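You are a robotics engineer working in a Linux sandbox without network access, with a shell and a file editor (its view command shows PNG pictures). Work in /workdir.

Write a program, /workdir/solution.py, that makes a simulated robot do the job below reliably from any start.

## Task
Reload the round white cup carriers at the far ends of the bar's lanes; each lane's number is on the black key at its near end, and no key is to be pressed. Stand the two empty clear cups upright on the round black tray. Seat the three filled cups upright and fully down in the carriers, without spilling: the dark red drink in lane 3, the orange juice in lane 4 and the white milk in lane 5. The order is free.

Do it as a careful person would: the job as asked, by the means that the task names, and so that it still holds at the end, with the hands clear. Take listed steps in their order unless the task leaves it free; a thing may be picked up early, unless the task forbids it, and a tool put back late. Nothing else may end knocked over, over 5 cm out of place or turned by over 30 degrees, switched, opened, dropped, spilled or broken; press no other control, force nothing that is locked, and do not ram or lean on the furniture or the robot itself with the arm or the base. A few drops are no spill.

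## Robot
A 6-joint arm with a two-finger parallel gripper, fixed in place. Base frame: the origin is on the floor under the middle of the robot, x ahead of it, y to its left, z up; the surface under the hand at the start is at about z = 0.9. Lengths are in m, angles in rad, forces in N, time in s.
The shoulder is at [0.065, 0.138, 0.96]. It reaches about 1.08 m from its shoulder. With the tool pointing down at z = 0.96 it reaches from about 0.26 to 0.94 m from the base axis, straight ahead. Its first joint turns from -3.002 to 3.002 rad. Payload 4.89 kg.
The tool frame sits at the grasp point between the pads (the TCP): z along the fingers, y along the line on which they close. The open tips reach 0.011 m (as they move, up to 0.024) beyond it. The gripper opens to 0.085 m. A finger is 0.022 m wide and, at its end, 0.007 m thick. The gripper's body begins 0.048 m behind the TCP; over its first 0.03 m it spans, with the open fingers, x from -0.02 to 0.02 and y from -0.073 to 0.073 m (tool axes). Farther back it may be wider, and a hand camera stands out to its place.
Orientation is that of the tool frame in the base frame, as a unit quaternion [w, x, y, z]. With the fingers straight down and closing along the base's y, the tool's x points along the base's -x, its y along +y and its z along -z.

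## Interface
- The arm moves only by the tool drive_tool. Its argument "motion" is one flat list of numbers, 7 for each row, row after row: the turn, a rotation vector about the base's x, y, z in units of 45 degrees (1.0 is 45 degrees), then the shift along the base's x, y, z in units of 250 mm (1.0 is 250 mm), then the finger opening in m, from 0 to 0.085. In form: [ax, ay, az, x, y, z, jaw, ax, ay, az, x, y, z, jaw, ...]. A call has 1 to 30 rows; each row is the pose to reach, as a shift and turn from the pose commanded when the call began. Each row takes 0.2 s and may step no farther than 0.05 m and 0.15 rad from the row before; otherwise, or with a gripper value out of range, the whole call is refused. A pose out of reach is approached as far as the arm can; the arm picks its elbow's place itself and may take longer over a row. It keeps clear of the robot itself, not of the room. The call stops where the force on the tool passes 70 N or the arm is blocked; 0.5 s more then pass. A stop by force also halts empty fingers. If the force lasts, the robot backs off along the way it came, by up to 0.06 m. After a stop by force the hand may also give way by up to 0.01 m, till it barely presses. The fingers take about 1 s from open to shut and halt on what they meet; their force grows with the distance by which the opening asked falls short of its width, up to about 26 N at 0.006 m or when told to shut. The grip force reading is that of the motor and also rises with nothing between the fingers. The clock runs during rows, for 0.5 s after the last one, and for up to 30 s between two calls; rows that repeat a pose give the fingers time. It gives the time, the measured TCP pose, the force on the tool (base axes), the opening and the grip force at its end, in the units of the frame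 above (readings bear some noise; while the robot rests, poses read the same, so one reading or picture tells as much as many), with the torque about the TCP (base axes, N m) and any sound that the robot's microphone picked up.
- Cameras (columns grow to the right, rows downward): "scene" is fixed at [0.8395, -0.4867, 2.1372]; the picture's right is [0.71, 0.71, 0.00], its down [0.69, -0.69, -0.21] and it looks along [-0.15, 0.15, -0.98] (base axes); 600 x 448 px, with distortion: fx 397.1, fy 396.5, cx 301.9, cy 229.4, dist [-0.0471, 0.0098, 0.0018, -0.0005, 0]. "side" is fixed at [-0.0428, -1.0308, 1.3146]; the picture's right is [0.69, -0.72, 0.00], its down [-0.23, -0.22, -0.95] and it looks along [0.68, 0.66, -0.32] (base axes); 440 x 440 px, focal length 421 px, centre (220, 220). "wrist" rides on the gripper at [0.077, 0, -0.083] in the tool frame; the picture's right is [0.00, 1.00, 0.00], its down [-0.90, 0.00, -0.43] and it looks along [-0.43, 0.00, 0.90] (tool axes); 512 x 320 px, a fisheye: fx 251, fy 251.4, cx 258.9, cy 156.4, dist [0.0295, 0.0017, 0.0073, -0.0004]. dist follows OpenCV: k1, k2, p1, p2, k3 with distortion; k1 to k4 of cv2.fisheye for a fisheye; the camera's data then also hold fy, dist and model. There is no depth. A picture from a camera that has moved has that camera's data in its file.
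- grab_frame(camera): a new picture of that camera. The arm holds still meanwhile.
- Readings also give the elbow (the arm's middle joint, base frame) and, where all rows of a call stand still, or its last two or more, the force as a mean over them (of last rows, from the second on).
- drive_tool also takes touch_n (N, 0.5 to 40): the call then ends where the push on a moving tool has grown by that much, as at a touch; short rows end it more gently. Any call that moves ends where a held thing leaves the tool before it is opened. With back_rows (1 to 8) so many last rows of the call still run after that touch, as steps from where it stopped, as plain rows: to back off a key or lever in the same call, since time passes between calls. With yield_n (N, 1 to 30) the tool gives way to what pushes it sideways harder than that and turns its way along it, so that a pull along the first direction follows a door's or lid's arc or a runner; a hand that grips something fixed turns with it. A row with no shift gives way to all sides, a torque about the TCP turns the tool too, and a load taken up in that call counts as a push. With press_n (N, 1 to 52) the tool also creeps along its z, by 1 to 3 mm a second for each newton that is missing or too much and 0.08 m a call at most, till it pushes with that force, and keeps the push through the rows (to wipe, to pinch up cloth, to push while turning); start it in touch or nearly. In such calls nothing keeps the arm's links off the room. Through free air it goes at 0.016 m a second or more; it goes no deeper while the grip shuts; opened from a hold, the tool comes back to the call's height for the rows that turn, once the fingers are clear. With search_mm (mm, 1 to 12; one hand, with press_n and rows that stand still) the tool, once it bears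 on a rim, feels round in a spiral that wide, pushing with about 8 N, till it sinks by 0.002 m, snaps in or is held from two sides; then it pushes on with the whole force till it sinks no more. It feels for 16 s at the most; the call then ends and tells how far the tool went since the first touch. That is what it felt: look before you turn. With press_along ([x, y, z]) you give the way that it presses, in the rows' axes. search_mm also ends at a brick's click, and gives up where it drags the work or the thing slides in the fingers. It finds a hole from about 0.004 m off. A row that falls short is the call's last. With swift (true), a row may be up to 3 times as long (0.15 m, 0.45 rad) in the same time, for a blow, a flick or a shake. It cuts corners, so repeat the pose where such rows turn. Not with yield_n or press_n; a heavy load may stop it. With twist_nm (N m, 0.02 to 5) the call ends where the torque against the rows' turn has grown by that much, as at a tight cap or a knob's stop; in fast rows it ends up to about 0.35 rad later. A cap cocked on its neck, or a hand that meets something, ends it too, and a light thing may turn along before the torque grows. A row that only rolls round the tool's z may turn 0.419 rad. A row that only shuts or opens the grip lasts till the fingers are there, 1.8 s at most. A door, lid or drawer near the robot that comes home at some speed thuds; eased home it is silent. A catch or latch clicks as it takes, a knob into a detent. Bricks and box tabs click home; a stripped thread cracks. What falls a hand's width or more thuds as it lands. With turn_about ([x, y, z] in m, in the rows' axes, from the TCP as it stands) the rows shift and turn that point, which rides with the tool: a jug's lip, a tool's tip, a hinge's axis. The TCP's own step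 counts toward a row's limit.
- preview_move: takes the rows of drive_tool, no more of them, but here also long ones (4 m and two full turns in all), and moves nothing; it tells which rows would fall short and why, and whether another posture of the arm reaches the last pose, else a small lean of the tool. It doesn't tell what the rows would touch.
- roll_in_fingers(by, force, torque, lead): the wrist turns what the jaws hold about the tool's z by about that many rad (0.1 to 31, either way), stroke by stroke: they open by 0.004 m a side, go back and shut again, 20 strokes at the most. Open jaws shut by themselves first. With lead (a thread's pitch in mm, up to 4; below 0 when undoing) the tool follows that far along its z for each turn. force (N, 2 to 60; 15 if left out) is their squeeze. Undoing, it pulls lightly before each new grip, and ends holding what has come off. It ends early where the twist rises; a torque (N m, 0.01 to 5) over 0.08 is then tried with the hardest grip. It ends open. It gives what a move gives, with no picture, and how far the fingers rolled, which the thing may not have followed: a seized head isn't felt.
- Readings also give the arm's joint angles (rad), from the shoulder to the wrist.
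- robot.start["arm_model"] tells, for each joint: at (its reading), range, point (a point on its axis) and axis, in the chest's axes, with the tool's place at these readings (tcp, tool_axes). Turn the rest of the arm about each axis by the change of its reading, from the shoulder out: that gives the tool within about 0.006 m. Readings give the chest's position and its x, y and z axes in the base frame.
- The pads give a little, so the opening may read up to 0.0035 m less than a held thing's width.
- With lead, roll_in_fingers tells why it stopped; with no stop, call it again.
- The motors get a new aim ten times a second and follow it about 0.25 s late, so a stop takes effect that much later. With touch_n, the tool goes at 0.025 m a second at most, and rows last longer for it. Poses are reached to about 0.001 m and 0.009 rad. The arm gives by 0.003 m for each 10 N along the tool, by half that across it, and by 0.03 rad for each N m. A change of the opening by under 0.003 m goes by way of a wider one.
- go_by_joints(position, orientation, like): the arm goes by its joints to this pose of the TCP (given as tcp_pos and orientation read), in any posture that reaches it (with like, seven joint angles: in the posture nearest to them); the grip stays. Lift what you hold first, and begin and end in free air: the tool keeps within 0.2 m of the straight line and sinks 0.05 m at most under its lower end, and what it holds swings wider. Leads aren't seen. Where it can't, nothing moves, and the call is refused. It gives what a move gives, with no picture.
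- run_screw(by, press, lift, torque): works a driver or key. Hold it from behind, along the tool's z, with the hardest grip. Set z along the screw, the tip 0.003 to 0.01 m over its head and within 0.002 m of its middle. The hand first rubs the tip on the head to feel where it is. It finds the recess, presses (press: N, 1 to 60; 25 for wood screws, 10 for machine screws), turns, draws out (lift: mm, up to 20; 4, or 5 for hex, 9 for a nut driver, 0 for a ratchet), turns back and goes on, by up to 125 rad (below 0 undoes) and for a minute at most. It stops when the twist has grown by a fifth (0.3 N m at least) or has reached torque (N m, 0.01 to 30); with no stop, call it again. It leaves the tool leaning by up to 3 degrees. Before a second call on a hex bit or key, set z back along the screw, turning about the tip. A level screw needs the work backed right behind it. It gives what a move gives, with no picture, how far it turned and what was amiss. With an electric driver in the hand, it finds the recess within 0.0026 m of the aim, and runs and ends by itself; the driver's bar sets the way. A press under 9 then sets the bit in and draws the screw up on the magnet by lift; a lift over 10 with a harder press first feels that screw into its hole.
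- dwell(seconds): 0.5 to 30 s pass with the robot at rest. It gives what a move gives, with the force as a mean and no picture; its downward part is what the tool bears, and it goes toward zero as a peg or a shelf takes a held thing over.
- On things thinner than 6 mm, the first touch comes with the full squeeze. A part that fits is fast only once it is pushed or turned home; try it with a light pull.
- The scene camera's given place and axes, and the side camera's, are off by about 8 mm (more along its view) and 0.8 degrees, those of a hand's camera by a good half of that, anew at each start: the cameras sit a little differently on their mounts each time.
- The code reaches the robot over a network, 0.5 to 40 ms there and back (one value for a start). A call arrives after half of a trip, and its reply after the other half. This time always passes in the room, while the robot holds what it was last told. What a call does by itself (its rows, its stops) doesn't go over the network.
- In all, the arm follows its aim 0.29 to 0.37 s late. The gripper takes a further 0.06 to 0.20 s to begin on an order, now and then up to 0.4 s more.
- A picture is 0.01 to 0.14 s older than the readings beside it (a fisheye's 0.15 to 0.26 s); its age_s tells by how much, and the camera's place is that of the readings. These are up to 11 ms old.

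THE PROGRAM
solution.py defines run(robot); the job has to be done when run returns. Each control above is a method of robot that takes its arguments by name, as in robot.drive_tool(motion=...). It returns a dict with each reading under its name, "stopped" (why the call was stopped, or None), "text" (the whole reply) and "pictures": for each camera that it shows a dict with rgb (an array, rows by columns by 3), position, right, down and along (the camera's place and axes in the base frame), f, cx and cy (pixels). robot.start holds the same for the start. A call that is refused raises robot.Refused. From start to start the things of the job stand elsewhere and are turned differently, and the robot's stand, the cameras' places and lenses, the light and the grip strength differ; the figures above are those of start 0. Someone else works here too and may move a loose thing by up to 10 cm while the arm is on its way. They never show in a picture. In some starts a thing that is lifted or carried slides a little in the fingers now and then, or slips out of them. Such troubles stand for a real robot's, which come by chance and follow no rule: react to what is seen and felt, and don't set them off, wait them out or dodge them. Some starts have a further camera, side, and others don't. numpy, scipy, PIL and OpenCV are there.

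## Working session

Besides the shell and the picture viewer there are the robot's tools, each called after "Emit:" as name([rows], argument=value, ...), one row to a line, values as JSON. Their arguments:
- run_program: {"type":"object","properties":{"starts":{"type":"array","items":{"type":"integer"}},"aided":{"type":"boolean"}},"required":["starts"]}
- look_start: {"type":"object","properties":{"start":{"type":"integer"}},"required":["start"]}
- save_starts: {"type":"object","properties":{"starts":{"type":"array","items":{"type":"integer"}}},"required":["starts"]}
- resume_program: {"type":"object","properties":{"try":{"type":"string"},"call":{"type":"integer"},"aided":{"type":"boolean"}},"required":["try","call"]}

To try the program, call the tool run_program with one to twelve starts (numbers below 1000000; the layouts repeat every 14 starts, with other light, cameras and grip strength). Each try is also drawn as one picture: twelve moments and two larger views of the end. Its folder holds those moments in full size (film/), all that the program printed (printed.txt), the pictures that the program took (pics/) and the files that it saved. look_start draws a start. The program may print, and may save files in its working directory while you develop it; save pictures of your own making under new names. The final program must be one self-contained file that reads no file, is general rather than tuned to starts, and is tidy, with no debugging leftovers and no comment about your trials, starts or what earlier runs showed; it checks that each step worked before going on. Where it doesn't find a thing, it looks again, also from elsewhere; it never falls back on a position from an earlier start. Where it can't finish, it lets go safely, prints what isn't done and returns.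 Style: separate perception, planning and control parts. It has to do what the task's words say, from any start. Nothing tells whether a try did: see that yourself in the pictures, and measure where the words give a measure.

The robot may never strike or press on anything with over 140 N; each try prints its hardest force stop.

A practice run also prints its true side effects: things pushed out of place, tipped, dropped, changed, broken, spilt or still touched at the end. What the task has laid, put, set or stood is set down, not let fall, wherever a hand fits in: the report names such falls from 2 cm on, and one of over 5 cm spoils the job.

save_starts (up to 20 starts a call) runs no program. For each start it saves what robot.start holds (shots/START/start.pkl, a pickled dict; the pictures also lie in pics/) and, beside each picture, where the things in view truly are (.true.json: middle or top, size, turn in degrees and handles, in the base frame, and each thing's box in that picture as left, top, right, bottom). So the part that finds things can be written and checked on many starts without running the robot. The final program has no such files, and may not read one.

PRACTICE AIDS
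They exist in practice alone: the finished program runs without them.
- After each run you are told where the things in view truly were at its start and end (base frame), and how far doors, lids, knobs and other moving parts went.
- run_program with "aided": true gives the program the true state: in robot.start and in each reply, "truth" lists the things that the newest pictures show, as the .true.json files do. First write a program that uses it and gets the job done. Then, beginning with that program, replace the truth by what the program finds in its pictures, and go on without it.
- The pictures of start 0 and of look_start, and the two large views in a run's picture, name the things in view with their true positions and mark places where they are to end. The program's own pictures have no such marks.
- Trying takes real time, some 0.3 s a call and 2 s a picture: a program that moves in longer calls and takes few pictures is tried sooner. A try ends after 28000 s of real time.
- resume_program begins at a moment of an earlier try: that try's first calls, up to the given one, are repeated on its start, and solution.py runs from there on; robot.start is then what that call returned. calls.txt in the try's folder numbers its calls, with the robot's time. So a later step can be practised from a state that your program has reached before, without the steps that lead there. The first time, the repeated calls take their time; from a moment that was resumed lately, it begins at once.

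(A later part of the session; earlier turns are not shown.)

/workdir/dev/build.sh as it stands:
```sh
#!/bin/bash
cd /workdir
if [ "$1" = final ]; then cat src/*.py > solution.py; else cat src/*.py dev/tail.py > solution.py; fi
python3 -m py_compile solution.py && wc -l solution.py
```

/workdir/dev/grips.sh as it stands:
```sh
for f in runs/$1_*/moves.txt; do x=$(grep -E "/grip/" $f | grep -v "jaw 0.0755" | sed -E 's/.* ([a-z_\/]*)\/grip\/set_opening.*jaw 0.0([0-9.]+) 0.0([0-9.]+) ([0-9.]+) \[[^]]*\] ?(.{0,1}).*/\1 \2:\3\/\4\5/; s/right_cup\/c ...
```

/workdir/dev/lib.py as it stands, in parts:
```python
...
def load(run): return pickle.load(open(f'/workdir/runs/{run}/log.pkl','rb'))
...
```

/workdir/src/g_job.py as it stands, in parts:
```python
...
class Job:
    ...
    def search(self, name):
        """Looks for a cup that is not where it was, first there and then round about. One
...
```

View /workdir/runs/031_start3/film.png

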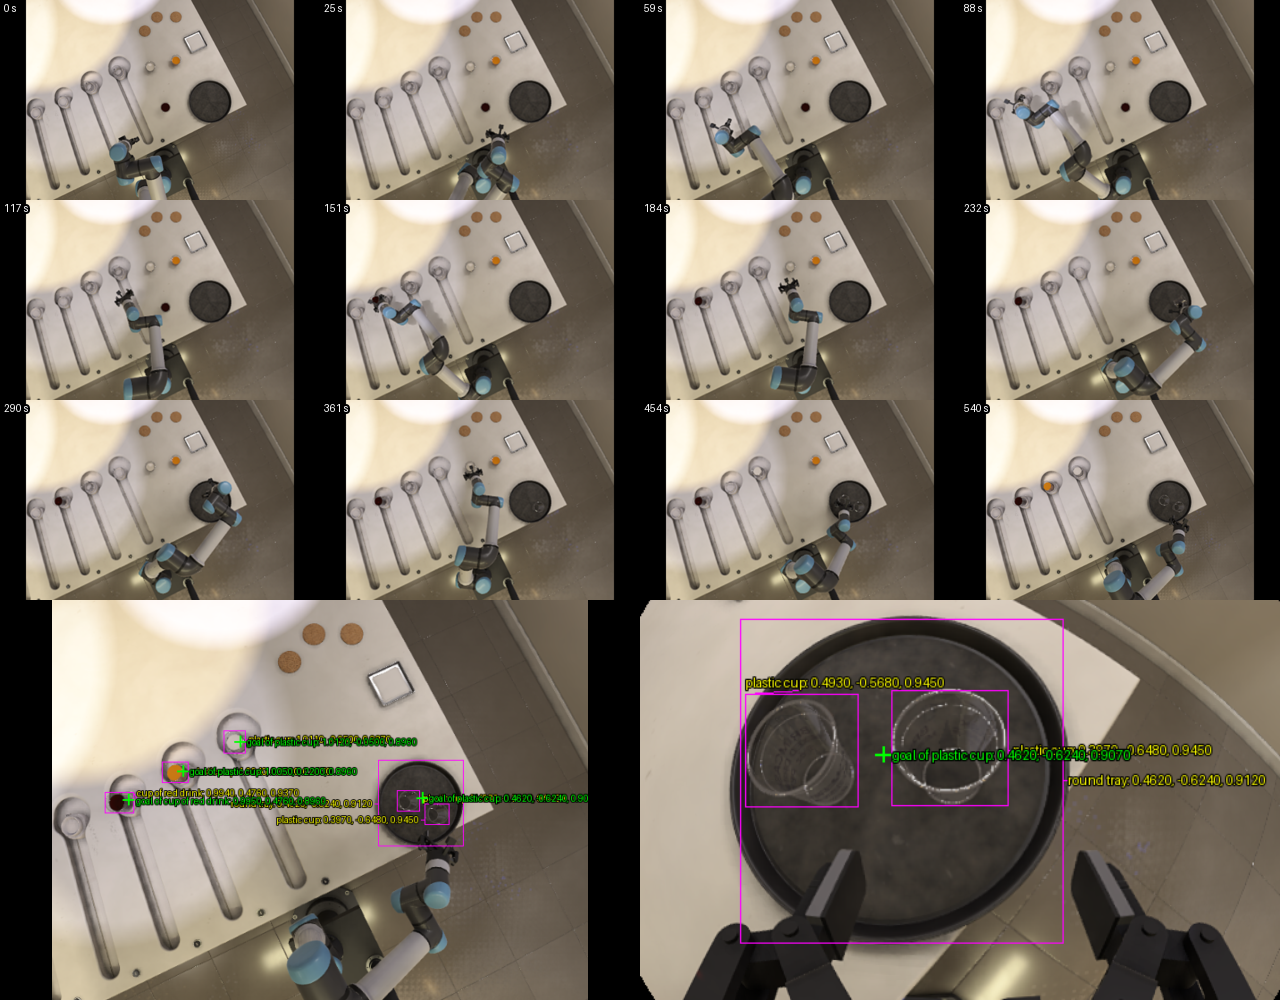

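```bash
cd /workdir; dev/build.sh; cp solution.py dev/sol_032.py
```

```text
1538 solution.py
```

Emit:
run_program(starts=[128,129,130,131,132,133,134,135,136,137,138,139])

```text
start 128: the program ran to its end; ended at 446 s after 211 calls; force stops 0; side effects: none; picture: runs/032_start128/film.png
truly, at the start (base frame, m): plastic cup middle [1.005, 0.12, 0.937], turned -90.0 degrees; round tray middle [0.45, -0.57, 0.912], turned -90.0 degrees; plastic cup middle [1.012, -0.15, 0.937], turned -90.0 degrees; cup of red drink middle [0.69, -0.445, 0.941], turned 104.0 degrees; third lane cup seat top [0.995, 0.376, 0.896], turned -90.0 degrees; plastic cup middle [0.748, -0.599, 0.941], turned 41.0 degrees; fourth lane cup seat top [1.005, 0.12, 0.896], turned -90.0 degrees; plastic cup middle [0.969, -0.48, 0.941], turned -46.0 degrees; fifth lane cup seat top [1.012, -0.15, 0.896], turned -90.0 degrees; fourth lane key middle [0.345, 0.055, 0.904], slid to -0.0 (shut 0.0, open 0.003)
truly, at the end (base frame, m): plastic cup middle [0.393, -0.595, 0.945], turned -158.0 degrees; round tray middle [0.45, -0.57, 0.912], turned -90.0 degrees; plastic cup middle [0.484, -0.519, 0.945], turned -132.0 degrees; cup of red drink middle [0.994, 0.377, 0.937], turned 162.0 degrees; third lane cup seat top [0.995, 0.376, 0.896], turned -90.0 degrees; plastic cup middle [1.005, 0.119, 0.937], turned 90.0 degrees; fourth lane cup seat top [1.005, 0.12, 0.896], turned -90.0 degrees; plastic cup middle [1.013, -0.151, 0.937], turned -27.0 degrees; fifth lane cup seat top [1.012, -0.15, 0.896], turned -90.0 degrees; fifth lane key middle [0.345, -0.235, 0.904], slid to -0.0 (shut 0.0, open 0.003)
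truly, parts that move: fourth lane key slides from 0 (shut) to 3 (open) mm: -0 at the start, -0 to -0 on the way, -0 at the end; third lane key slides from 0 (shut) to 3 (open) mm: -0 at the start, -0 to -0 on the way, -0 at the end; second lane key slides from 0 (shut) to 3 (open) mm: -0 at the start, -0 to -0 on the way, -0 at the end; third cup carrier slides from 0 (shut) to 591 (open) mm: 0 at the start, 0 to 0 on the way, 0 at the end; fourth cup carrier slides from 0 (shut) to 599 (open) mm: 0 at the start, 0 to 0 on the way, 0 at the end; fifth cup carrier slides from 0 (shut) to 605 (open) mm: 0 at the start, 0 to 0 on the way, 0 at the end; fifth lane key slides from 0 (shut) to 3 (open) mm: -0 at the start, -0 to -0 on the way, -0 at the end; second cup carrier slides from 0 (shut) to 609 (open) mm: 0 at the start, 0 to 0 on the way, 0 at the end
All cups are in place.

start 129: the program ran to its end; ended at 429 s after 213 calls; force stops 0; side effects: none; picture: runs/032_start129/film.png
truly, at the start (base frame, m): plastic cup middle [1.005, 0.22, 0.937], turned -90.0 degrees; round tray middle [0.462, -0.624, 0.912], turned -21.0 degrees; plastic cup middle [1.012, -0.05, 0.937], turned -90.0 degrees; cup of red drink middle [0.577, -0.27, 0.941], turned 102.0 degrees; third lane cup seat top [0.995, 0.476, 0.896], turned -90.0 degrees; plastic cup middle [0.883, -0.515, 0.941], turned -14.0 degrees; fourth lane cup seat top [1.005, 0.22, 0.896], turned -90.0 degrees; plastic cup middle [0.924, -0.304, 0.941], turned 158.0 degrees; fifth lane cup seat top [1.012, -0.05, 0.896], turned -90.0 degrees; fourth lane key middle [0.345, 0.155, 0.904], slid to -0.0 (shut 0.0, open 0.003); third lane key middle [0.345, 0.439, 0.904], slid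 to -0.0 (shut 0.0, open 0.003)
truly, at the end (base frame, m): plastic cup middle [0.498, -0.569, 0.945], turned -156.0 degrees; round tray middle [0.462, -0.624, 0.912], turned -21.0 degrees; plastic cup middle [0.408, -0.655, 0.945], turned -150.0 degrees; cup of red drink middle [0.994, 0.476, 0.937], turned 156.0 degrees; third lane cup seat top [0.995, 0.476, 0.896], turned -90.0 degrees; plastic cup middle [1.004, 0.22, 0.937], turned 32.0 degrees; fourth lane cup seat top [1.005, 0.22, 0.896], turned -90.0 degrees; plastic cup middle [1.011, -0.05, 0.937], turned 174.0 degrees; fifth lane cup seat top [1.012, -0.05, 0.896], turned -90.0 degrees; bar power switch middle [0.308, -0.41, 0.756], turned to 90.0 degrees (shut 0.0, open 90.0)
truly, parts that move: fourth lane key slides from 0 (shut) to 3 (open) mm: -0 at the start, -0 to -0 on the way, -0 at the end; third lane key slides from 0 (shut) to 3 (open) mm: -0 at the start, -0 to -0 on the way, -0 at the end; third cup carrier slides from 0 (shut) to 591 (open) mm: 0 at the start, 0 to 0 on the way, 0 at the end; fourth cup carrier slides from 0 (shut) to 599 (open) mm: 0 at the start, 0 to 0 on the way, 0 at the end; fifth cup carrier slides from 0 (shut) to 605 (open) mm: 0 at the start, 0 to 0 on the way, 0 at the end; fifth lane key slides from 0 (shut) to 3 (open) mm: -0 at the start, -0 to -0 on the way, -0 at the end; bar power switch turns from 0 (shut) to 90 (open) degrees: 90 at the start, 90 to 90 on the way, 90 at the end; second lane key slides from 0 (shut) to 3 (open) mm: -0 at the start, -0 to -0 on the way, -0 at the end
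All cups are in place.

start 130: the program ran to its end; ended at 433 s after 217 calls; force stops 0; side effects: none; picture: runs/032_start130/film.png
truly, at the start (base frame, m): plastic cup middle [1.005, 0.22, 0.937], turned -90.0 degrees; round tray middle [0.49, -0.573, 0.912], turned 77.0 degrees; plastic cup middle [1.012, -0.05, 0.937], turned -90.0 degrees; cup of red drink middle [0.553, -0.277, 0.941], turned 33.0 degrees; third lane cup seat top [0.995, 0.476, 0.896], turned -90.0 degrees; plastic cup middle [0.912, -0.528, 0.941], turned 16.0 degrees; fourth lane cup seat top [1.005, 0.22, 0.896], turned -90.0 degrees; plastic cup middle [0.943, -0.409, 0.941], turned 14.0 degrees; fifth lane cup seat top [1.012, -0.05, 0.896], turned -90.0 degrees; fifth lane key middle [0.345, -0.135, 0.904], slid to -0.0 (shut 0.0, open 0.003)
truly, at the end (base frame, m): plastic cup middle [0.529, -0.519, 0.945], turned -152.0 degrees; round tray middle [0.49, -0.573, 0.912], turned 77.0 degrees; plastic cup middle [0.424, -0.593, 0.945], turned -145.0 degrees; cup of red drink middle [0.994, 0.475, 0.937], turned 89.0 degrees; third lane cup seat top [0.995, 0.476, 0.896], turned -90.0 degrees; plastic cup middle [1.004, 0.219, 0.937], turned 61.0 degrees; fourth lane cup seat top [1.005, 0.22, 0.896], turned -90.0 degrees; plastic cup middle [1.011, -0.051, 0.937], turned 42.0 degrees; fifth lane cup seat top [1.012, -0.05, 0.896], turned -90.0 degrees; fifth lane key middle [0.345, -0.135, 0.904], slid to -0.0 (shut 0.0, open 0.003)
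truly, parts that move: fifth lane key slides from 0 (shut) to 3 (open) mm: -0 at the start, -0 to -0 on the way, -0 at the end; fourth lane key slides from 0 (shut) to 3 (open) mm: -0 at the start, -0 to -0 on the way, -0 at the end; third lane key slides from 0 (shut) to 3 (open) mm: -0 at the start, -0 to -0 on the way, -0 at the end; third cup carrier slides from 0 (shut) to 591 (open) mm: 0 at the start, 0 to 0 on the way, 0 at the end; fourth cup carrier slides from 0 (shut) to 599 (open) mm: 0 at the start, 0 to 0 on the way, 0 at the end; fifth cup carrier slides from 0 (shut) to 605 (open) mm: 0 at the start, 0 to 0 on the way, 0 at the end; second lane key slides from 0 (shut) to 3 (open) mm: -0 at the start, -0 to -0 on the way, -0 at the end; second cup carrier slides from 0 (shut) to 609 (open) mm: 0 at the start, 0 to 0 on the way, 0 at the end
All cups are in place.

start 131: the program ran to its end; ended at 428 s after 209 calls; force stops 0; side effects: none; picture: runs/032_start131/film.png
truly, at the start (base frame, m): plastic cup middle [1.005, 0.22, 0.937], turned -90.0 degrees; round tray middle [0.46, -0.654, 0.912], turned 71.0 degrees; plastic cup middle [1.012, -0.05, 0.937], turned -90.0 degrees; cup of red drink middle [0.988, -0.376, 0.941], turned -35.0 degrees; third lane cup seat top [0.995, 0.476, 0.896], turned -90.0 degrees; plastic cup middle [0.783, -0.582, 0.941], turned -129.0 degrees; fourth lane cup seat top [1.005, 0.22, 0.896], turned -90.0 degrees; plastic cup middle [0.862, -0.379, 0.941], turned 84.0 degrees; fifth lane cup seat top [1.012, -0.05, 0.896], turned -90.0 degrees; fourth lane key middle [0.345, 0.155, 0.904], slid to -0.0 (shut 0.0, open 0.003); fifth lane key middle [0.345, -0.135, 0.904], slid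 to -0.0 (shut 0.0, open 0.003)
truly, at the end (base frame, m): plastic cup middle [0.499, -0.588, 0.945], turned -156.0 degrees; round tray middle [0.46, -0.654, 0.912], turned 71.0 degrees; plastic cup middle [0.391, -0.679, 0.945], turned -149.0 degrees; cup of red drink middle [0.992, 0.477, 0.937], turned 13.0 degrees; third lane cup seat top [0.995, 0.476, 0.896], turned -90.0 degrees; plastic cup middle [1.003, 0.22, 0.937], turned -77.0 degrees; fourth lane cup seat top [1.005, 0.22, 0.896], turned -90.0 degrees; plastic cup middle [1.01, -0.05, 0.937], turned 106.0 degrees; fifth lane cup seat top [1.012, -0.05, 0.896], turned -90.0 degrees
truly, parts that move: fourth lane key slides from 0 (shut) to 3 (open) mm: -0 at the start, -0 to -0 on the way, -0 at the end; fifth lane key slides from 0 (shut) to 3 (open) mm: -0 at the start, -0 to -0 on the way, -0 at the end; third lane key slides from 0 (shut) to 3 (open) mm: -0 at the start, -0 to -0 on the way, -0 at the end; third cup carrier slides from 0 (shut) to 591 (open) mm: 0 at the start, 0 to 0 on the way, 0 at the end; fourth cup carrier slides from 0 (shut) to 599 (open) mm: 0 at the start, 0 to 0 on the way, 0 at the end; fifth cup carrier slides from 0 (shut) to 605 (open) mm: 0 at the start, 0 to 0 on the way, 0 at the end; second lane key slides from 0 (shut) to 3 (open) mm: -0 at the start, -0 to -0 on the way, -0 at the end; second cup carrier slides from 0 (shut) to 609 (open) mm: 0 at the start, 0 to 0 on the way, 0 at the end
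All cups are in place.

start 132: the program ran to its end; ended at 424 s after 209 calls; force stops 0; side effects: none; picture: runs/032_start132/film.png
truly, at the start (base frame, m): plastic cup middle [1.005, 0.22, 0.937], turned -90.0 degrees; round tray middle [0.44, -0.435, 0.912], turned 173.0 degrees; plastic cup middle [1.012, -0.05, 0.937], turned -90.0 degrees; cup of red drink middle [0.904, -0.47, 0.941], turned -85.0 degrees; third lane cup seat top [0.995, 0.476, 0.896], turned -90.0 degrees; plastic cup middle [0.729, -0.497, 0.941], turned 135.0 degrees; fourth lane cup seat top [1.005, 0.22, 0.896], turned -90.0 degrees; plastic cup middle [0.879, -0.331, 0.941], turned 22.0 degrees; fifth lane cup seat top [1.012, -0.05, 0.896], turned -90.0 degrees; fifth lane key middle [0.345, -0.135, 0.904], slid to -0.0 (shut 0.0, open 0.003)
truly, at the end (base frame, m): plastic cup middle [0.416, -0.503, 0.945], turned -158.0 degrees; round tray middle [0.44, -0.435, 0.912], turned 173.0 degrees; plastic cup middle [0.506, -0.407, 0.945], turned -128.0 degrees; cup of red drink middle [0.996, 0.476, 0.937], turned -30.0 degrees; third lane cup seat top [0.995, 0.476, 0.896], turned -90.0 degrees; plastic cup middle [1.003, 0.22, 0.937], turned -175.0 degrees; fourth lane cup seat top [1.005, 0.22, 0.896], turned -90.0 degrees; plastic cup middle [1.011, -0.049, 0.937], turned 42.0 degrees; fifth lane cup seat top [1.012, -0.05, 0.896], turned -90.0 degrees; fifth lane key middle [0.345, -0.135, 0.904], slid to -0.0 (shut 0.0, open 0.003)
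truly, parts that move: fifth lane key slides from 0 (shut) to 3 (open) mm: -0 at the start, -0 to -0 on the way, -0 at the end; fourth lane key slides from 0 (shut) to 3 (open) mm: -0 at the start, -0 to -0 on the way, -0 at the end; third lane key slides from 0 (shut) to 3 (open) mm: -0 at the start, -0 to -0 on the way, -0 at the end; third cup carrier slides from 0 (shut) to 591 (open) mm: 0 at the start, 0 to 0 on the way, 0 at the end; fourth cup carrier slides from 0 (shut) to 599 (open) mm: 0 at the start, 0 to 0 on the way, 0 at the end; fifth cup carrier slides from 0 (shut) to 605 (open) mm: 0 at the start, 0 to 0 on the way, 0 at the end; second lane key slides from 0 (shut) to 3 (open) mm: -0 at the start, -0 to -0 on the way, -0 at the end; second cup carrier slides from 0 (shut) to 609 (open) mm: 0 at the start, 0 to 0 on the way, 0 at the end
All cups are in place.

start 133: the program ran to its end; ended at 416 s after 204 calls; force stops 0; side effects: none; picture: runs/032_start133/film.png
truly, at the start (base frame, m): plastic cup middle [1.005, 0.02, 0.937], turned -90.0 degrees; round tray middle [0.475, -0.564, 0.912], turned -19.0 degrees; plastic cup middle [1.012, -0.25, 0.937], turned -90.0 degrees; cup of red drink middle [0.75, -0.423, 0.941], turned -90.0 degrees; third lane cup seat top [0.995, 0.276, 0.896], turned -90.0 degrees; plastic cup middle [0.768, -0.69, 0.941], turned 21.0 degrees; fourth lane cup seat top [1.005, 0.02, 0.896], turned -90.0 degrees; plastic cup middle [0.938, -0.483, 0.941], turned 47.0 degrees; fifth lane cup seat top [1.012, -0.25, 0.896], turned -90.0 degrees; fourth lane key middle [0.345, -0.045, 0.904], slid to -0.0 (shut 0.0, open 0.003); third lane key middle [0.345, 0.239, 0.904], slid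 to -0.0 (shut 0.0, open 0.003)
truly, at the end (base frame, m): plastic cup middle [0.412, -0.584, 0.945], turned -150.0 degrees; round tray middle [0.475, -0.564, 0.912], turned -19.0 degrees; plastic cup middle [0.504, -0.507, 0.945], turned -121.0 degrees; cup of red drink middle [0.995, 0.276, 0.937], turned -42.0 degrees; third lane cup seat top [0.995, 0.276, 0.896], turned -90.0 degrees; plastic cup middle [1.004, 0.019, 0.937], turned 69.0 degrees; fourth lane cup seat top [1.005, 0.02, 0.896], turned -90.0 degrees; plastic cup middle [1.011, -0.251, 0.937], turned 61.0 degrees; fifth lane cup seat top [1.012, -0.25, 0.896], turned -90.0 degrees; fifth lane key middle [0.345, -0.335, 0.904], slid to -0.0 (shut 0.0, open 0.003)
truly, parts that move: fourth lane key slides from 0 (shut) to 3 (open) mm: -0 at the start, -0 to -0 on the way, -0 at the end; third lane key slides from 0 (shut) to 3 (open) mm: -0 at the start, -0 to -0 on the way, -0 at the end; second lane key slides from 0 (shut) to 3 (open) mm: -0 at the start, -0 to -0 on the way, -0 at the end; third cup carrier slides from 0 (shut) to 591 (open) mm: 0 at the start, 0 to 0 on the way, 0 at the end; fourth cup carrier slides from 0 (shut) to 599 (open) mm: 0 at the start, 0 to 0 on the way, 0 at the end; fifth cup carrier slides from 0 (shut) to 605 (open) mm: 0 at the start, 0 to 0 on the way, 0 at the end; fifth lane key slides from 0 (shut) to 3 (open) mm: -0 at the start, -0 to -0 on the way, -0 at the end; second cup carrier slides from 0 (shut) to 609 (open) mm: 0 at the start, 0 to 0 on the way, 0 at the end
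All cups are in place.

start 134: the program ran to its end; ended at 466 s after 220 calls; force stops 0; side effects: none; picture: runs/032_start134/film.png
truly, at the start (base frame, m): plastic cup middle [1.005, 0.07, 0.937], turned -90.0 degrees; round tray middle [0.463, -0.819, 0.912], turned -103.0 degrees; plastic cup middle [1.012, -0.2, 0.937], turned -90.0 degrees; cup of red drink middle [0.56, -0.457, 0.941], turned -81.0 degrees; third lane cup seat top [0.995, 0.326, 0.896], turned -90.0 degrees; plastic cup middle [0.865, -0.539, 0.941], turned 94.0 degrees; fourth lane cup seat top [1.005, 0.07, 0.896], turned -90.0 degrees; plastic cup middle [0.95, -0.427, 0.941], turned 39.0 degrees; fifth lane cup seat top [1.012, -0.2, 0.896], turned -90.0 degrees; fifth lane key middle [0.345, -0.285, 0.904], slid to -0.0 (shut 0.0, open 0.003)
truly, at the end (base frame, m): plastic cup middle [0.516, -0.776, 0.945], turned -156.0 degrees; round tray middle [0.463, -0.819, 0.912], turned -103.0 degrees; plastic cup middle [0.404, -0.815, 0.945], turned -151.0 degrees; cup of red drink middle [0.994, 0.328, 0.937], turned -20.0 degrees; third lane cup seat top [0.995, 0.326, 0.896], turned -90.0 degrees; plastic cup middle [1.005, 0.071, 0.937], turned 133.0 degrees; fourth lane cup seat top [1.005, 0.07, 0.896], turned -90.0 degrees; plastic cup middle [1.01, -0.2, 0.937], turned 54.0 degrees; fifth lane cup seat top [1.012, -0.2, 0.896], turned -90.0 degrees
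truly, parts that move: fifth lane key slides from 0 (shut) to 3 (open) mm: -0 at the start, -0 to -0 on the way, -0 at the end; fourth lane key slides from 0 (shut) to 3 (open) mm: -0 at the start, -0 to -0 on the way, -0 at the end; third lane key slides from 0 (shut) to 3 (open) mm: -0 at the start, -0 to -0 on the way, -0 at the end; second lane key slides from 0 (shut) to 3 (open) mm: -0 at the start, -0 to -0 on the way, -0 at the end; third cup carrier slides from 0 (shut) to 591 (open) mm: 0 at the start, 0 to 0 on the way, 0 at the end; fourth cup carrier slides from 0 (shut) to 599 (open) mm: 0 at the start, 0 to 0 on the way, 0 at the end; fifth cup carrier slides from 0 (shut) to 605 (open) mm: 0 at the start, 0 to 0 on the way, 0 at the end; second cup carrier slides from 0 (shut) to 609 (open) mm: 0 at the start, 0 to 0 on the way, 0 at the end
All cups are in place.

start 135: the program ran to its end; ended at 445 s after 216 calls; force stops 0; side effects: none; picture: runs/032_start135/film.png
truly, at the start (base frame, m): plastic cup middle [0.955, 0.27, 0.937], turned -90.0 degrees; round tray middle [0.46, -0.226, 0.912], turned 176.0 degrees; plastic cup middle [0.962, 0.0, 0.937], turned -90.0 degrees; cup of red drink middle [0.809, -0.273, 0.941], turned 167.0 degrees; third lane cup seat top [0.945, 0.526, 0.896], turned -90.0 degrees; plastic cup middle [0.727, -0.442, 0.941], turned 170.0 degrees; fourth lane cup seat top [0.955, 0.27, 0.896], turned -90.0 degrees; plastic cup middle [0.937, -0.362, 0.941], turned 61.0 degrees; fifth lane cup seat top [0.962, 0.0, 0.896], turned -90.0 degrees
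truly, at the end (base frame, m): plastic cup middle [0.496, -0.325, 0.945], turned -152.0 degrees; round tray middle [0.46, -0.226, 0.912], turned 176.0 degrees; plastic cup middle [0.559, -0.198, 0.945], turned -111.0 degrees; cup of red drink middle [0.944, 0.526, 0.937], turned -143.0 degrees; third lane cup seat top [0.945, 0.526, 0.896], turned -90.0 degrees; plastic cup middle [0.956, 0.271, 0.937], turned -140.0 degrees; fourth lane cup seat top [0.955, 0.27, 0.896], turned -90.0 degrees; plastic cup middle [0.961, 0.001, 0.937], turned 84.0 degrees; fifth lane cup seat top [0.962, 0.0, 0.896], turned -90.0 degrees; fifth lane key middle [0.295, -0.085, 0.904], slid to -0.0 (shut 0.0, open 0.003)
truly, parts that move: fourth lane key slides from 0 (shut) to 3 (open) mm: -0 at the start, -0 to -0 on the way, -0 at the end; third lane key slides from 0 (shut) to 3 (open) mm: -0 at the start, -0 to -0 on the way, -0 at the end; fourth cup carrier slides from 0 (shut) to 599 (open) mm: 0 at the start, 0 to 0 on the way, 0 at the end; third cup carrier slides from 0 (shut) to 591 (open) mm: 0 at the start, 0 to 0 on the way, 0 at the end; fifth cup carrier slides from 0 (shut) to 605 (open) mm: 0 at the start, 0 to 0 on the way, 0 at the end; fifth lane key slides from 0 (shut) to 3 (open) mm: -0 at the start, -0 to -0 on the way, -0 at the end; second lane key slides from 0 (shut) to 3 (open) mm: -0 at the start, -0 to -0 on the way, -0 at the end; second cup carrier slides from 0 (shut) to 609 (open) mm: 0 at the start, 0 to 0 on the way, 0 at the end
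All cups are in place.

start 136: the program ran to its end; ended at 474 s after 219 calls; force stops 0; side effects: cup lane tipped; cup lane was dropped, not set down; picture: runs/032_start136/film.png
truly, at the start (base frame, m): plastic cup middle [1.005, 0.22, 0.937], turned -90.0 degrees; round tray middle [0.515, -0.772, 0.912], turned -180.0 degrees; plastic cup middle [1.012, -0.05, 0.937], turned -90.0 degrees; cup of red drink middle [0.88, -0.293, 0.941], turned 48.0 degrees; third lane cup seat top [0.995, 0.476, 0.896], turned -90.0 degrees; plastic cup middle [0.828, -0.588, 0.941], turned 177.0 degrees; fourth lane cup seat top [1.005, 0.22, 0.896], turned -90.0 degrees; plastic cup middle [0.876, -0.437, 0.941], turned 87.0 degrees; fifth lane cup seat top [1.012, -0.05, 0.896], turned -90.0 degrees; fifth lane key middle [0.345, -0.135, 0.904], slid to -0.0 (shut 0.0, open 0.003)
truly, at the end (base frame, m): plastic cup middle [1.142, -0.328, 0.933], turned -72.0 degrees; round tray middle [0.515, -0.772, 0.912], turned -180.0 degrees; plastic cup middle [0.444, -0.798, 0.945], turned -149.0 degrees; cup of red drink middle [0.994, 0.477, 0.937], turned 95.0 degrees; third lane cup seat top [0.995, 0.476, 0.896], turned -90.0 degrees; plastic cup middle [1.005, 0.219, 0.937], turned -133.0 degrees; fourth lane cup seat top [1.005, 0.22, 0.896], turned -90.0 degrees; plastic cup middle [1.012, -0.049, 0.937], turned 112.0 degrees; fifth lane cup seat top [1.012, -0.05, 0.896], turned -90.0 degrees
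truly, parts that move: fifth lane key slides from 0 (shut) to 3 (open) mm: -0 at the start, -0 to -0 on the way, -0 at the end; fourth lane key slides from 0 (shut) to 3 (open) mm: -0 at the start, -0 to -0 on the way, -0 at the end; third lane key slides from 0 (shut) to 3 (open) mm: -0 at the start, -0 to -0 on the way, -0 at the end; third cup carrier slides from 0 (shut) to 591 (open) mm: 0 at the start, 0 to 0 on the way, 0 at the end; fourth cup carrier slides from 0 (shut) to 599 (open) mm: 0 at the start, 0 to 0 on the way, 0 at the end; fifth cup carrier slides from 0 (shut) to 605 (open) mm: 0 at the start, 0 to 0 on the way, 0 at the end; second cup carrier slides from 0 (shut) to 609 (open) mm: 0 at the start, 0 to 0 on the way, 0 at the end
second empty cup: a cup slipped out of the fingers
Not done: second empty cup

start 137: the program ran to its end; ended at 417 s after 212 calls; force stops 0; side effects: none; picture: runs/032_start137/film.png
truly, at the start (base frame, m): plastic cup middle [1.005, 0.22, 0.937], turned -90.0 degrees; round tray middle [0.468, -0.35, 0.912], turned -4.0 degrees; plastic cup middle [1.012, -0.05, 0.937], turned -90.0 degrees; cup of red drink middle [0.75, -0.18, 0.941], turned -90.0 degrees; third lane cup seat top [0.995, 0.476, 0.896], turned -90.0 degrees; plastic cup middle [0.855, -0.48, 0.941], turned 118.0 degrees; fourth lane cup seat top [1.005, 0.22, 0.896], turned -90.0 degrees; plastic cup middle [0.94, -0.305, 0.941], turned 91.0 degrees; fifth lane cup seat top [1.012, -0.05, 0.896], turned -90.0 degrees; fourth lane key middle [0.345, 0.155, 0.904], slid to -0.0 (shut 0.0, open 0.003); fifth lane key middle [0.345, -0.135, 0.904], slid to -0.0 (shut 0.0, open 0.003)
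truly, at the end (base frame, m): plastic cup middle [0.569, -0.313, 0.945], turned -135.0 degrees; round tray middle [0.468, -0.35, 0.912], turned -4.0 degrees; plastic cup middle [0.466, -0.444, 0.945], turned -134.0 degrees; cup of red drink middle [0.995, 0.476, 0.937], turned -47.0 degrees; third lane cup seat top [0.995, 0.476, 0.896], turned -90.0 degrees; plastic cup middle [1.003, 0.221, 0.937], turned 162.0 degrees; fourth lane cup seat top [1.005, 0.22, 0.896], turned -90.0 degrees; plastic cup middle [1.012, -0.049, 0.937], turned 107.0 degrees; fifth lane cup seat top [1.012, -0.05, 0.896], turned -90.0 degrees; fifth lane key middle [0.345, -0.135, 0.904], slid to -0.0 (shut 0.0, open 0.003); bar power switch middle [0.308, -0.41, 0.756], turned to 90.0 degrees (shut 0.0, open 90.0)
truly, parts that move: fourth lane key slides from 0 (shut) to 3 (open) mm: -0 at the start, -0 to -0 on the way, -0 at the end; fifth lane key slides from 0 (shut) to 3 (open) mm: -0 at the start, -0 to -0 on the way, -0 at the end; third lane key slides from 0 (shut) to 3 (open) mm: -0 at the start, -0 to -0 on the way, -0 at the end; fourth cup carrier slides from 0 (shut) to 599 (open) mm: 0 at the start, 0 to 0 on the way, 0 at the end; fifth cup carrier slides from 0 (shut) to 605 (open) mm: 0 at the start, 0 to 0 on the way, 0 at the end; bar power switch turns from 0 (shut) to 90 (open) degrees: 90 at the start, 90 to 90 on the way, 90 at the end; third cup carrier slides from 0 (shut) to 591 (open) mm: 0 at the start, 0 to 0 on the way, 0 at the end; second cup carrier slides from 0 (shut) to 609 (open) mm: 0 at the start, 0 to 0 on the way, 0 at the end
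All cups are in place.

start 138: the program ran to its end; ended at 418 s after 212 calls; force stops 0; side effects: none; picture: runs/032_start138/film.png
truly, at the start (base frame, m): plastic cup middle [1.005, 0.22, 0.937], turned -90.0 degrees; round tray middle [0.436, -0.435, 0.912], turned -6.0 degrees; plastic cup middle [1.012, -0.05, 0.937], turned -90.0 degrees; cup of red drink middle [0.804, -0.279, 0.941], turned 85.0 degrees; third lane cup seat top [0.995, 0.476, 0.896], turned -90.0 degrees; plastic cup middle [0.932, -0.437, 0.941], turned -17.0 degrees; fourth lane cup seat top [1.005, 0.22, 0.896], turned -90.0 degrees; plastic cup middle [0.98, -0.304, 0.941], turned -99.0 degrees; fifth lane cup seat top [1.012, -0.05, 0.896], turned -90.0 degrees; fifth lane key middle [0.345, -0.135, 0.904], slid to -0.0 (shut 0.0, open 0.003)
truly, at the end (base frame, m): plastic cup middle [0.502, -0.421, 0.945], turned -146.0 degrees; round tray middle [0.436, -0.435, 0.912], turned -6.0 degrees; plastic cup middle [0.415, -0.502, 0.945], turned -141.0 degrees; cup of red drink middle [0.993, 0.475, 0.937], turned 132.0 degrees; third lane cup seat top [0.995, 0.476, 0.896], turned -90.0 degrees; plastic cup middle [1.004, 0.221, 0.937], turned 23.0 degrees; fourth lane cup seat top [1.005, 0.22, 0.896], turned -90.0 degrees; plastic cup middle [1.012, -0.05, 0.937], turned -84.0 degrees; fifth lane cup seat top [1.012, -0.05, 0.896], turned -90.0 degrees; fifth lane key middle [0.345, -0.135, 0.904], slid to -0.0 (shut 0.0, open 0.003)
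truly, parts that move: fifth lane key slides from 0 (shut) to 3 (open) mm: -0 at the start, -0 to -0 on the way, -0 at the end; fourth lane key slides from 0 (shut) to 3 (open) mm: -0 at the start, -0 to -0 on the way, -0 at the end; third lane key slides from 0 (shut) to 3 (open) mm: -0 at the start, -0 to -0 on the way, -0 at the end; fourth cup carrier slides from 0 (shut) to 599 (open) mm: 0 at the start, 0 to 0 on the way, 0 at the end; fifth cup carrier slides from 0 (shut) to 605 (open) mm: 0 at the start, 0 to 0 on the way, 0 at the end; second lane key slides from 0 (shut) to 3 (open) mm: -0 at the start, -0 to -0 on the way, -0 at the end; third cup carrier slides from 0 (shut) to 591 (open) mm: 0 at the start, 0 to 0 on the way, 0 at the end; second cup carrier slides from 0 (shut) to 609 (open) mm: 0 at the start, 0 to 0 on the way, 0 at the end
All cups are in place.

start 139: the program ran to its end; ended at 431 s after 213 calls; force stops 0; side effects: none; picture: runs/032_start139/film.png
truly, at the start (base frame, m): plastic cup middle [1.005, 0.22, 0.937], turned -90.0 degrees; round tray middle [0.437, -0.562, 0.912], turned 90.0 degrees; plastic cup middle [1.012, -0.05, 0.937], turned -90.0 degrees; cup of red drink middle [0.689, -0.401, 0.941], turned -129.0 degrees; third lane cup seat top [0.995, 0.476, 0.896], turned -90.0 degrees; plastic cup middle [0.769, -0.562, 0.941], turned 82.0 degrees; fourth lane cup seat top [1.005, 0.22, 0.896], turned -90.0 degrees; plastic cup middle [0.979, -0.388, 0.941], turned 111.0 degrees; fifth lane cup seat top [1.012, -0.05, 0.896], turned -90.0 degrees; fifth lane key middle [0.345, -0.135, 0.904], slid to -0.0 (shut 0.0, open 0.003)
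truly, at the end (base frame, m): plastic cup middle [0.474, -0.5, 0.945], turned -154.0 degrees; round tray middle [0.437, -0.562, 0.912], turned 90.0 degrees; plastic cup middle [0.368, -0.593, 0.945], turned -150.0 degrees; cup of red drink middle [0.995, 0.475, 0.937], turned -69.0 degrees; third lane cup seat top [0.995, 0.476, 0.896], turned -90.0 degrees; plastic cup middle [1.003, 0.22, 0.937], turned 134.0 degrees; fourth lane cup seat top [1.005, 0.22, 0.896], turned -90.0 degrees; plastic cup middle [1.011, -0.05, 0.937], turned 131.0 degrees; fifth lane cup seat top [1.012, -0.05, 0.896], turned -90.0 degrees; bar power switch middle [0.308, -0.41, 0.756], turned to 90.0 degrees (shut 0.0, open 90.0); fifth lane key middle [0.345, -0.135, 0.904], slid to -0.0 (shut 0.0, open 0.003)
truly, parts that move: fifth lane key slides from 0 (shut) to 3 (open) mm: -0 at the start, -0 to -0 on the way, -0 at the end; fourth lane key slides from 0 (shut) to 3 (open) mm: -0 at the start, -0 to -0 on the way, -0 at the end; third lane key slides from 0 (shut) to 3 (open) mm: -0 at the start, -0 to -0 on the way, -0 at the end; third cup carrier slides from 0 (shut) to 591 (open) mm: 0 at the start, 0 to 0 on the way, 0 at the end; fourth cup carrier slides from 0 (shut) to 599 (open) mm: 0 at the start, 0 to 0 on the way, 0 at the end; fifth cup carrier slides from 0 (shut) to 605 (open) mm: 0 at the start, 0 to 0 on the way, 0 at the end; bar power switch turns from 0 (shut) to 90 (open) degrees: 90 at the start, 90 to 90 on the way, 90 at the end; second cup carrier slides from 0 (shut) to 609 (open) mm: 0 at the start, 0 to 0 on the way, 0 at the end
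All cups are in place.
```

```bash
cd /workdir; bash dev/grips.sh 032 | cut -c1-120; grep -n -B4 -A12 "STOP" runs/032_start136/trace.txt | cut -c1-200; n=$(grep -n "left the tool\|held thing" runs/032_start136/moves.txt | head -1 | cut -d: -f1); sed -n "$((n-8)),$((n+6))p" runs/032_start136/moves.txt | cut -c1-190
```

```text
032_start128 66:699/22.5 66:682/10.9 66:679/9.7 66:679/7.4 66:681/10.1 
032_start129 66:703/16.0 66:696/12.3 66:696/14.8 66:699/12.8 66:694/12.6 
032_start130 66:713/12.9 66:702/9.6 66:696/11.6 66:699/11.0 66:701/11.7 
032_start131 66:699/10.8 66:691/11.3 66:7/17.7 66:695/13.9 66:703/13.3 
032_start132 66:714/11.6 66:704/7.8 66:702/10.5 66:703/9.6 66:698/10.9 
032_start133 66:704/16.3 66:696/12.7 66:698/15.6 66:696/13.1 66:691/14.9 
032_start134 66:708/18.3 66:699/12.1 66:685/12.5 66:695/14.2 66:695/13.7 
032_start135 66:704/14.1 66:694/11.6 66:694/11.1 66:701/12.4 66:695/12.7 
032_start136 66:706/12.3 66:7/10.4 66:703/12.7 66:704/10.7 66:706/11.1 
032_start137 66:701/14.5 66:701/10.2 66:698/11.5 66:696/9.4 66:702/12.5 
032_start138 66:709/11.6 66:702/8.8 66:699/9.0 66:704/10.2 66:706/9.4 
032_start139 66:703/12.7 66:699/9.6 66:695/11.0 66:705/10.9 66:696/10.1 
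46-288.9 50 find_tray check_tray [ 0.5099 -0.7698  0.904 ]
47-297.5 51 spot_again [0.25, 0.25, 0.04, 0.07, 0.03] None [1.005  0.2202 0.8965] lean 0.0@0
48-300.7 52 refit None [1.0041 0.2197 0.8979] lean 0.0@0 s 0.22
49-304.8 53 refit None [1.0051 0.2195 0.896 ] lean 0.0@0 s 0.51
50:317.5 53 STOP call 152 stopped in row 19: the held thing left the tool; t [] [0.921, -0.3288, 1.0649] [-0.2, 0.2, -0.2] 0.0
51-321.3 54 lying [0.1, 0.12, 0.11, 0.08, 0.09, 0.07, 0.06, 0.12] None
52-321.3 54 spot_again [0.71, 0.67, 0.16, 0.09] milk [ 1.0144 -0.0475  0.8963] lean 0.0@0 | orange juice [ 0.828  -0.589   0.8977] lean 0.0@0
53-328.0 55 lying [0.03, 0.04, 0.02, 0.04, 0.03, 0.04, 0.03, 0.04] None
54-328.0 55 spot_again [0.7, 0.59, 0.04, 0.18] milk [ 1.0138 -0.0493  0.8972] lean 0.0@0 | orange juice [ 0.8269 -0.5875  0.899 ] lean 0.0@0
55-334.4 56 lying [0.13, 0.13, 0.09, 0.15, 0.09, 0.12, 0.07, 0.11] None
56-334.4 56 spot_again [0.53, 0.13, 0.13, 0.25] milk [ 1.013  -0.0484  0.8964] lean 0.0@0 | orange juice [ 1.1497 -0.4454  0.8999] lean 0.0@0
57-341.1 57 lying [0.13, 0.11, 0.13, 0.14, 0.12, 0.13, 0.09, 0.11] None
58-341.1 57 spot_again [0.4, 0.53, 0.2, 0.17] orange juice [ 0.8283 -0.5875  0.8992] lean 0.0@0
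59-347.8 58 lying [0.52, 0.52, 0.52, 0.15, 0.09, 0.16, 0.14, 0.13] ('None [ 1.1845 -0.3205  0.9291] lean 84.5@-171', -171)
60-356.5 59 fit_carrier check_goal [1.0048 0.2206 0.896 ] 0.83
61-356.5 59 check_goal [0.07] 
62-364.4 60 spot_again [0.52, 0.54, 0.09, 0.05] orange juice [ 0.8312 -0.5898  0.8954] lean 0.0@0
141 293.3 pick_upright/travel/move 18 [0.8011, -0.3465, 1.0849] [-11.  42.   0.] jaw 0.085 0.0852 0.0 [0.4, -0.1, 0.2] 
142 297.5 pick_upright/travel/move 18 [0.9121, 0.1813, 1.0688] [25. 42.  0.] jaw 0.085 0.0852 0.0 [-0.4, 0.4, 0.1] 
144 300.7 pick_upright/close_in/move 10 [0.959, 0.1956, 1.0027] [25. 42. -0.] jaw 0.085 0.0852 0.1 [0.2, -0.7, -1.1] 
146 304.8 pick_upright/close_in/move 9 [1.002, 0.2181, 0.9544] [25. 42. -0.] jaw 0.085 0.0852 0.1 [0.0, -0.2, 0.4] 
148 306.3 pick_upright/close_in/grip/set_opening 3 [1.0021, 0.218, 0.9545] [25. 42.  0.] jaw 0.0755 0.075 0.0 [0.2, 1.5, -0.7] 
149 308.4 pick_upright/close_in/grip/set_opening 3 [1.0018, 0.2177, 0.9554] [25. 42.  0.] jaw 0.066 0.0704 10.7 [0.1, 0.6, 2.9] 
150 310.4 set_down/move 7 [1.003, 0.2178, 0.975] [25. 42.  0.] jaw 0.066 0.07 10.3 [-0.5, 0.3, 0.2] 
151 312.9 set_down/travel/move 9 [1.0032, 0.2175, 1.0648] [25. 42.  0.] jaw 0.066 0.07 10.9 [-0.4, -0.2, 1.0] 
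152 317.5 set_down/travel/move 19 [0.921, -0.3288, 1.0649] [-9. 42. -0.] jaw 0.066 0.0661 0.0 [-0.2, 0.2, -0.2] stopped in row 19: the held thing left the tool; t
153 319.1 put_back/release/set_opening 3 [0.921, -0.3287, 1.0649] [-9. 42. -0.] jaw 0.085 0.0854 0.1 [0.3, -0.1, 0.2] 
154 321.3 search/travel/move 8 [0.7992, -0.3088, 1.0931] [-9. 42. -0.] jaw 0.085 0.0854 0.1 [0.5, -0.1, 0.0] 
156 328.0 search/travel/move 7 [0.7056, -0.2746, 1.0921] [-9. 42.  0.] jaw 0.085 0.0854 0.0 [0.1, -0.6, 0.2] 
158 334.4 search/travel/move 8 [0.8401, -0.2122, 1.0924] [-1. 42. -0.] jaw 0.085 0.0854 0.1 [-0.5, 0.1, 0.1] 
160 341.1 search/travel/move 10 [0.7615, -0.4059, 1.0897] [-16.  42.   0.] jaw 0.085 0.0854 0.1 [0.4, 0.3, 0.3] 
162 347.8 search/travel/move 9 [0.9093, -0.3534, 1.0916] [-9. 42.  0.] jaw 0.085 0.0854 0.1 [0.3, 0.3, 0.6] 
```

View /workdir/runs/032_start136/film.png

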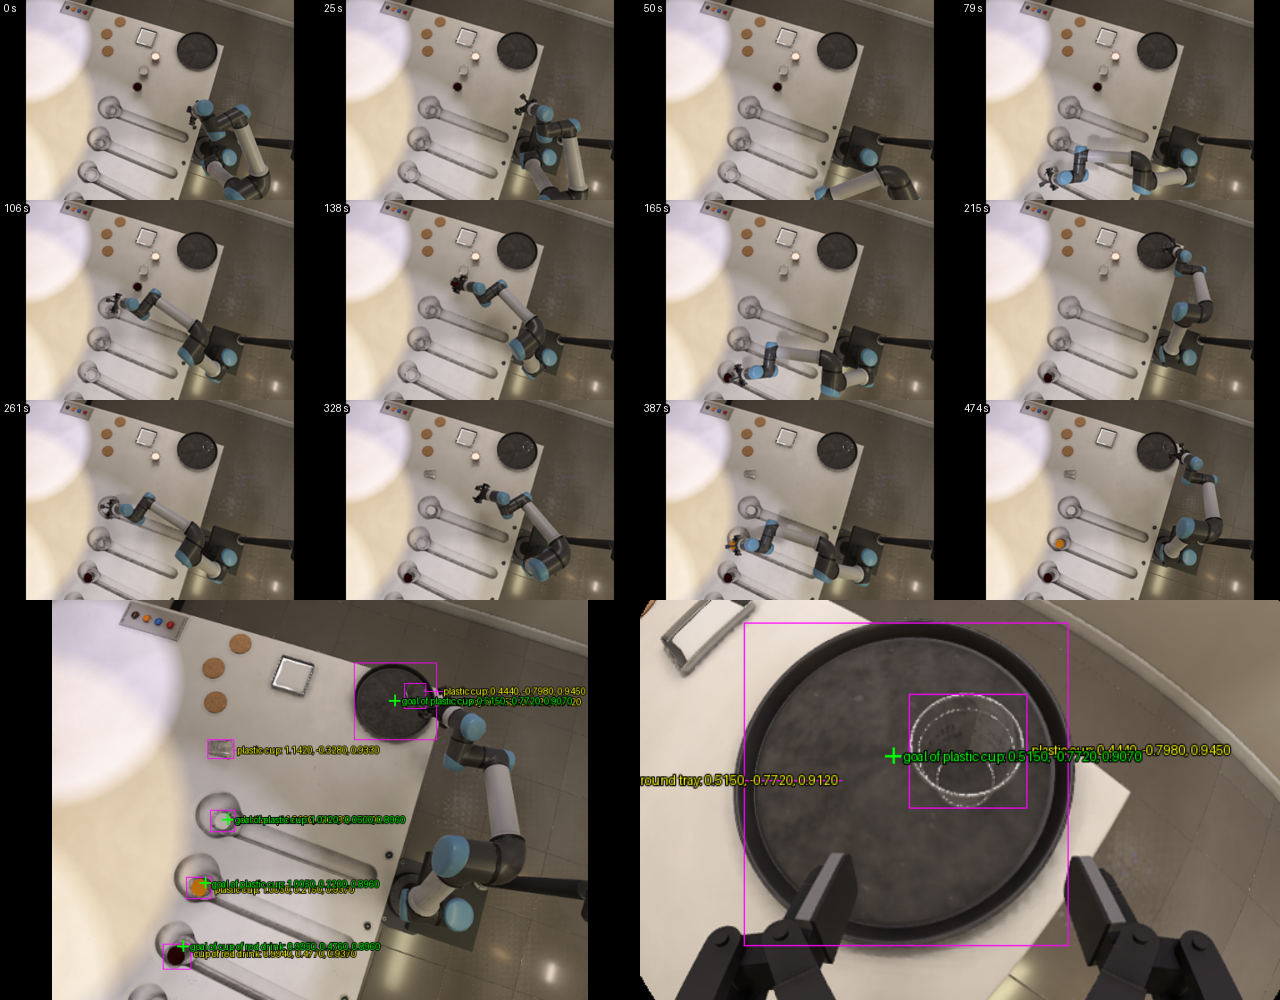

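```bash
cd /workdir; python3 - <<'E'
import glob,re,numpy as np
for f in sorted(glob.glob('runs/0[13]*_*/moves.txt')):
    L=[l for l in open(f)]; tr=open(f.replace('moves','trace')).read().split('\n'); tg=None
    for i,l in enumerate(L):
        p=l.split(); 
        if '/grip/' in l and 'close_in' in l: tg=float(p[1]); kind='L' if 'right_cup' in l else 'U'; g=eval(re.search(r'\[[^]]*\]',l)[0])
        elif 'held thing' in l and '/grip/' not in l and tg:
            pos=np.array(eval(re.search(r'\[[^]]*\]',l)[0])); prev=np.array(eval(re.search(r'\[[^]]*\]',L[i-1])[0])); t=float(p[1]); end=None
            for x in tr:
                q=x.split()
                if len(q)>3 and q[0]!='None' and float(q[0])>t and q[2]=='lying' and "('None" in x:
                    foot=np.array(re.search(r"None \[([^]]*)\]",x)[1].split(),float); az=np.radians(int(re.search(r"(-?\d+)\)$",x)[1])); end=foot[:2]+.041*np.array([np.cos(az),np.sin(az)]); break
                if len(q)>3 and q[0]!='None' and float(q[0])>t+40: break
            print(f[5:16],kind,'dt %.0f'%(t-tg),p[2][:24],'row',re.search(r'row (\d+)',l)[1],'/',p[3],'from',prev.round(2),'at',pos.round(2),'lands',None if end is None else (end-pos[:2]).round(2),'F',re.search(r'jaw \S+ \S+ (\S+)',L[i-1])[1])
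E
```

```text
013_start4/ U dt 8 set_down/travel/move row 13 / 16 from [ 1.01 -0.05  1.06] at [ 0.81 -0.38  1.07] lands [-0.03  0.09] F 5.8
015_start0/ U dt 19 set_down/touch_down/move row 9 / 9 from [ 0.36 -0.55  1.06] at [ 0.36 -0.55  1.  ] lands [-0.01 -0.07] F 11.4
015_start3/ U dt 13 set_down/travel/move row 17 / 17 from [ 0.76 -0.46  1.07] at [ 0.39 -0.64  1.06] lands [ 0.09 -0.07] F 11.0
015_start3/ U dt 9 set_down/travel/move row 18 / 18 from [1.   0.22 1.06] at [ 0.85 -0.28  1.07] lands [ 0.11 -0.06] F 11.4
016_start19 U dt 12 set_down/travel/move row 17 / 17 from [ 0.77 -0.47  1.07] at [ 0.39 -0.67  1.07] lands [ 0.17 -0.02] F 8.0
016_start26 U dt 19 set_down/touch_down/move row 6 / 6 from [ 0.5 -0.4  1. ] at [ 0.5  -0.41  0.98] lands [-0.08 -0.11] F 6.8
016_start26 L dt 4 right_cup/set_down/trave row 9 / 10 from [ 0.43 -0.54  0.96] at [ 0.43 -0.54  1.06] lands [-0.01  0.01] F 7.3
016_start26 L dt 17 right_cup/set_down/trave row 20 / 21 from [ 0.46 -0.5   1.1 ] at [ 0.48 -0.46  1.1 ] lands [-0.01  0.07] F 10.6
031_start20 U dt 16 set_down/touch_down/move row 9 / 9 from [ 0.41 -0.51  1.06] at [ 0.41 -0.5   1.  ] lands [0.14 0.06] F 9.6
031_start3/ U dt 12 set_down/travel/move row 15 / 17 from [ 0.77 -0.46  1.07] at [ 0.44 -0.63  1.06] lands [-0.01 -0.05] F 9.3
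031_start3/ L dt 10 right_cup/lay_down/trave row 14 / 16 from [ 0.41 -0.66  1.09] at [ 0.44 -0.63  1.09] lands [ 0.07 -0.04] F 7.9
032_start13 U dt 9 set_down/travel/move row 19 / 19 from [1.   0.22 1.06] at [ 0.92 -0.33  1.06] lands [0.22 0.  ] F 10.9
```

```bash
cd /workdir; python3 - <<'E'
import pickle,numpy as np,cv2
s,L=pickle.load(open('runs/032_start136/log.pkl','rb'))
print([(i,t[:14]) for i,(t,*_) in enumerate(L[:20])])
ims=[L[i][2]['pictures']['wrist']['rgb'] for i in (2,6,56,57)]
cv2.imwrite('view/a.png',np.vstack([np.hstack(ims[:2]),np.hstack(ims[2:])])[...,::-1])
E
```

```text
[(0, 'survey/tour'), (1, 'survey/tour'), (2, 'survey/tour'), (3, 'survey/tour'), (4, 'survey/tour'), (5, 'survey/tour'), (6, 'survey/tour'), (7, 'survey/read_ke'), (8, 'survey/read_ke'), (9, 'survey/read_ke'), (10, 'survey/find_ca'), (11, 'survey/find_ca'), (12, 'survey/find_ca'), (13, 'survey/view_of'), (14, 'survey/view_of'), (15, 'survey/view_of'), (16, 'check_goal/vie'), (17, 'pick_upright'), (18, 'pick_upright/c'), (19, 'pick_upright/c')]
```

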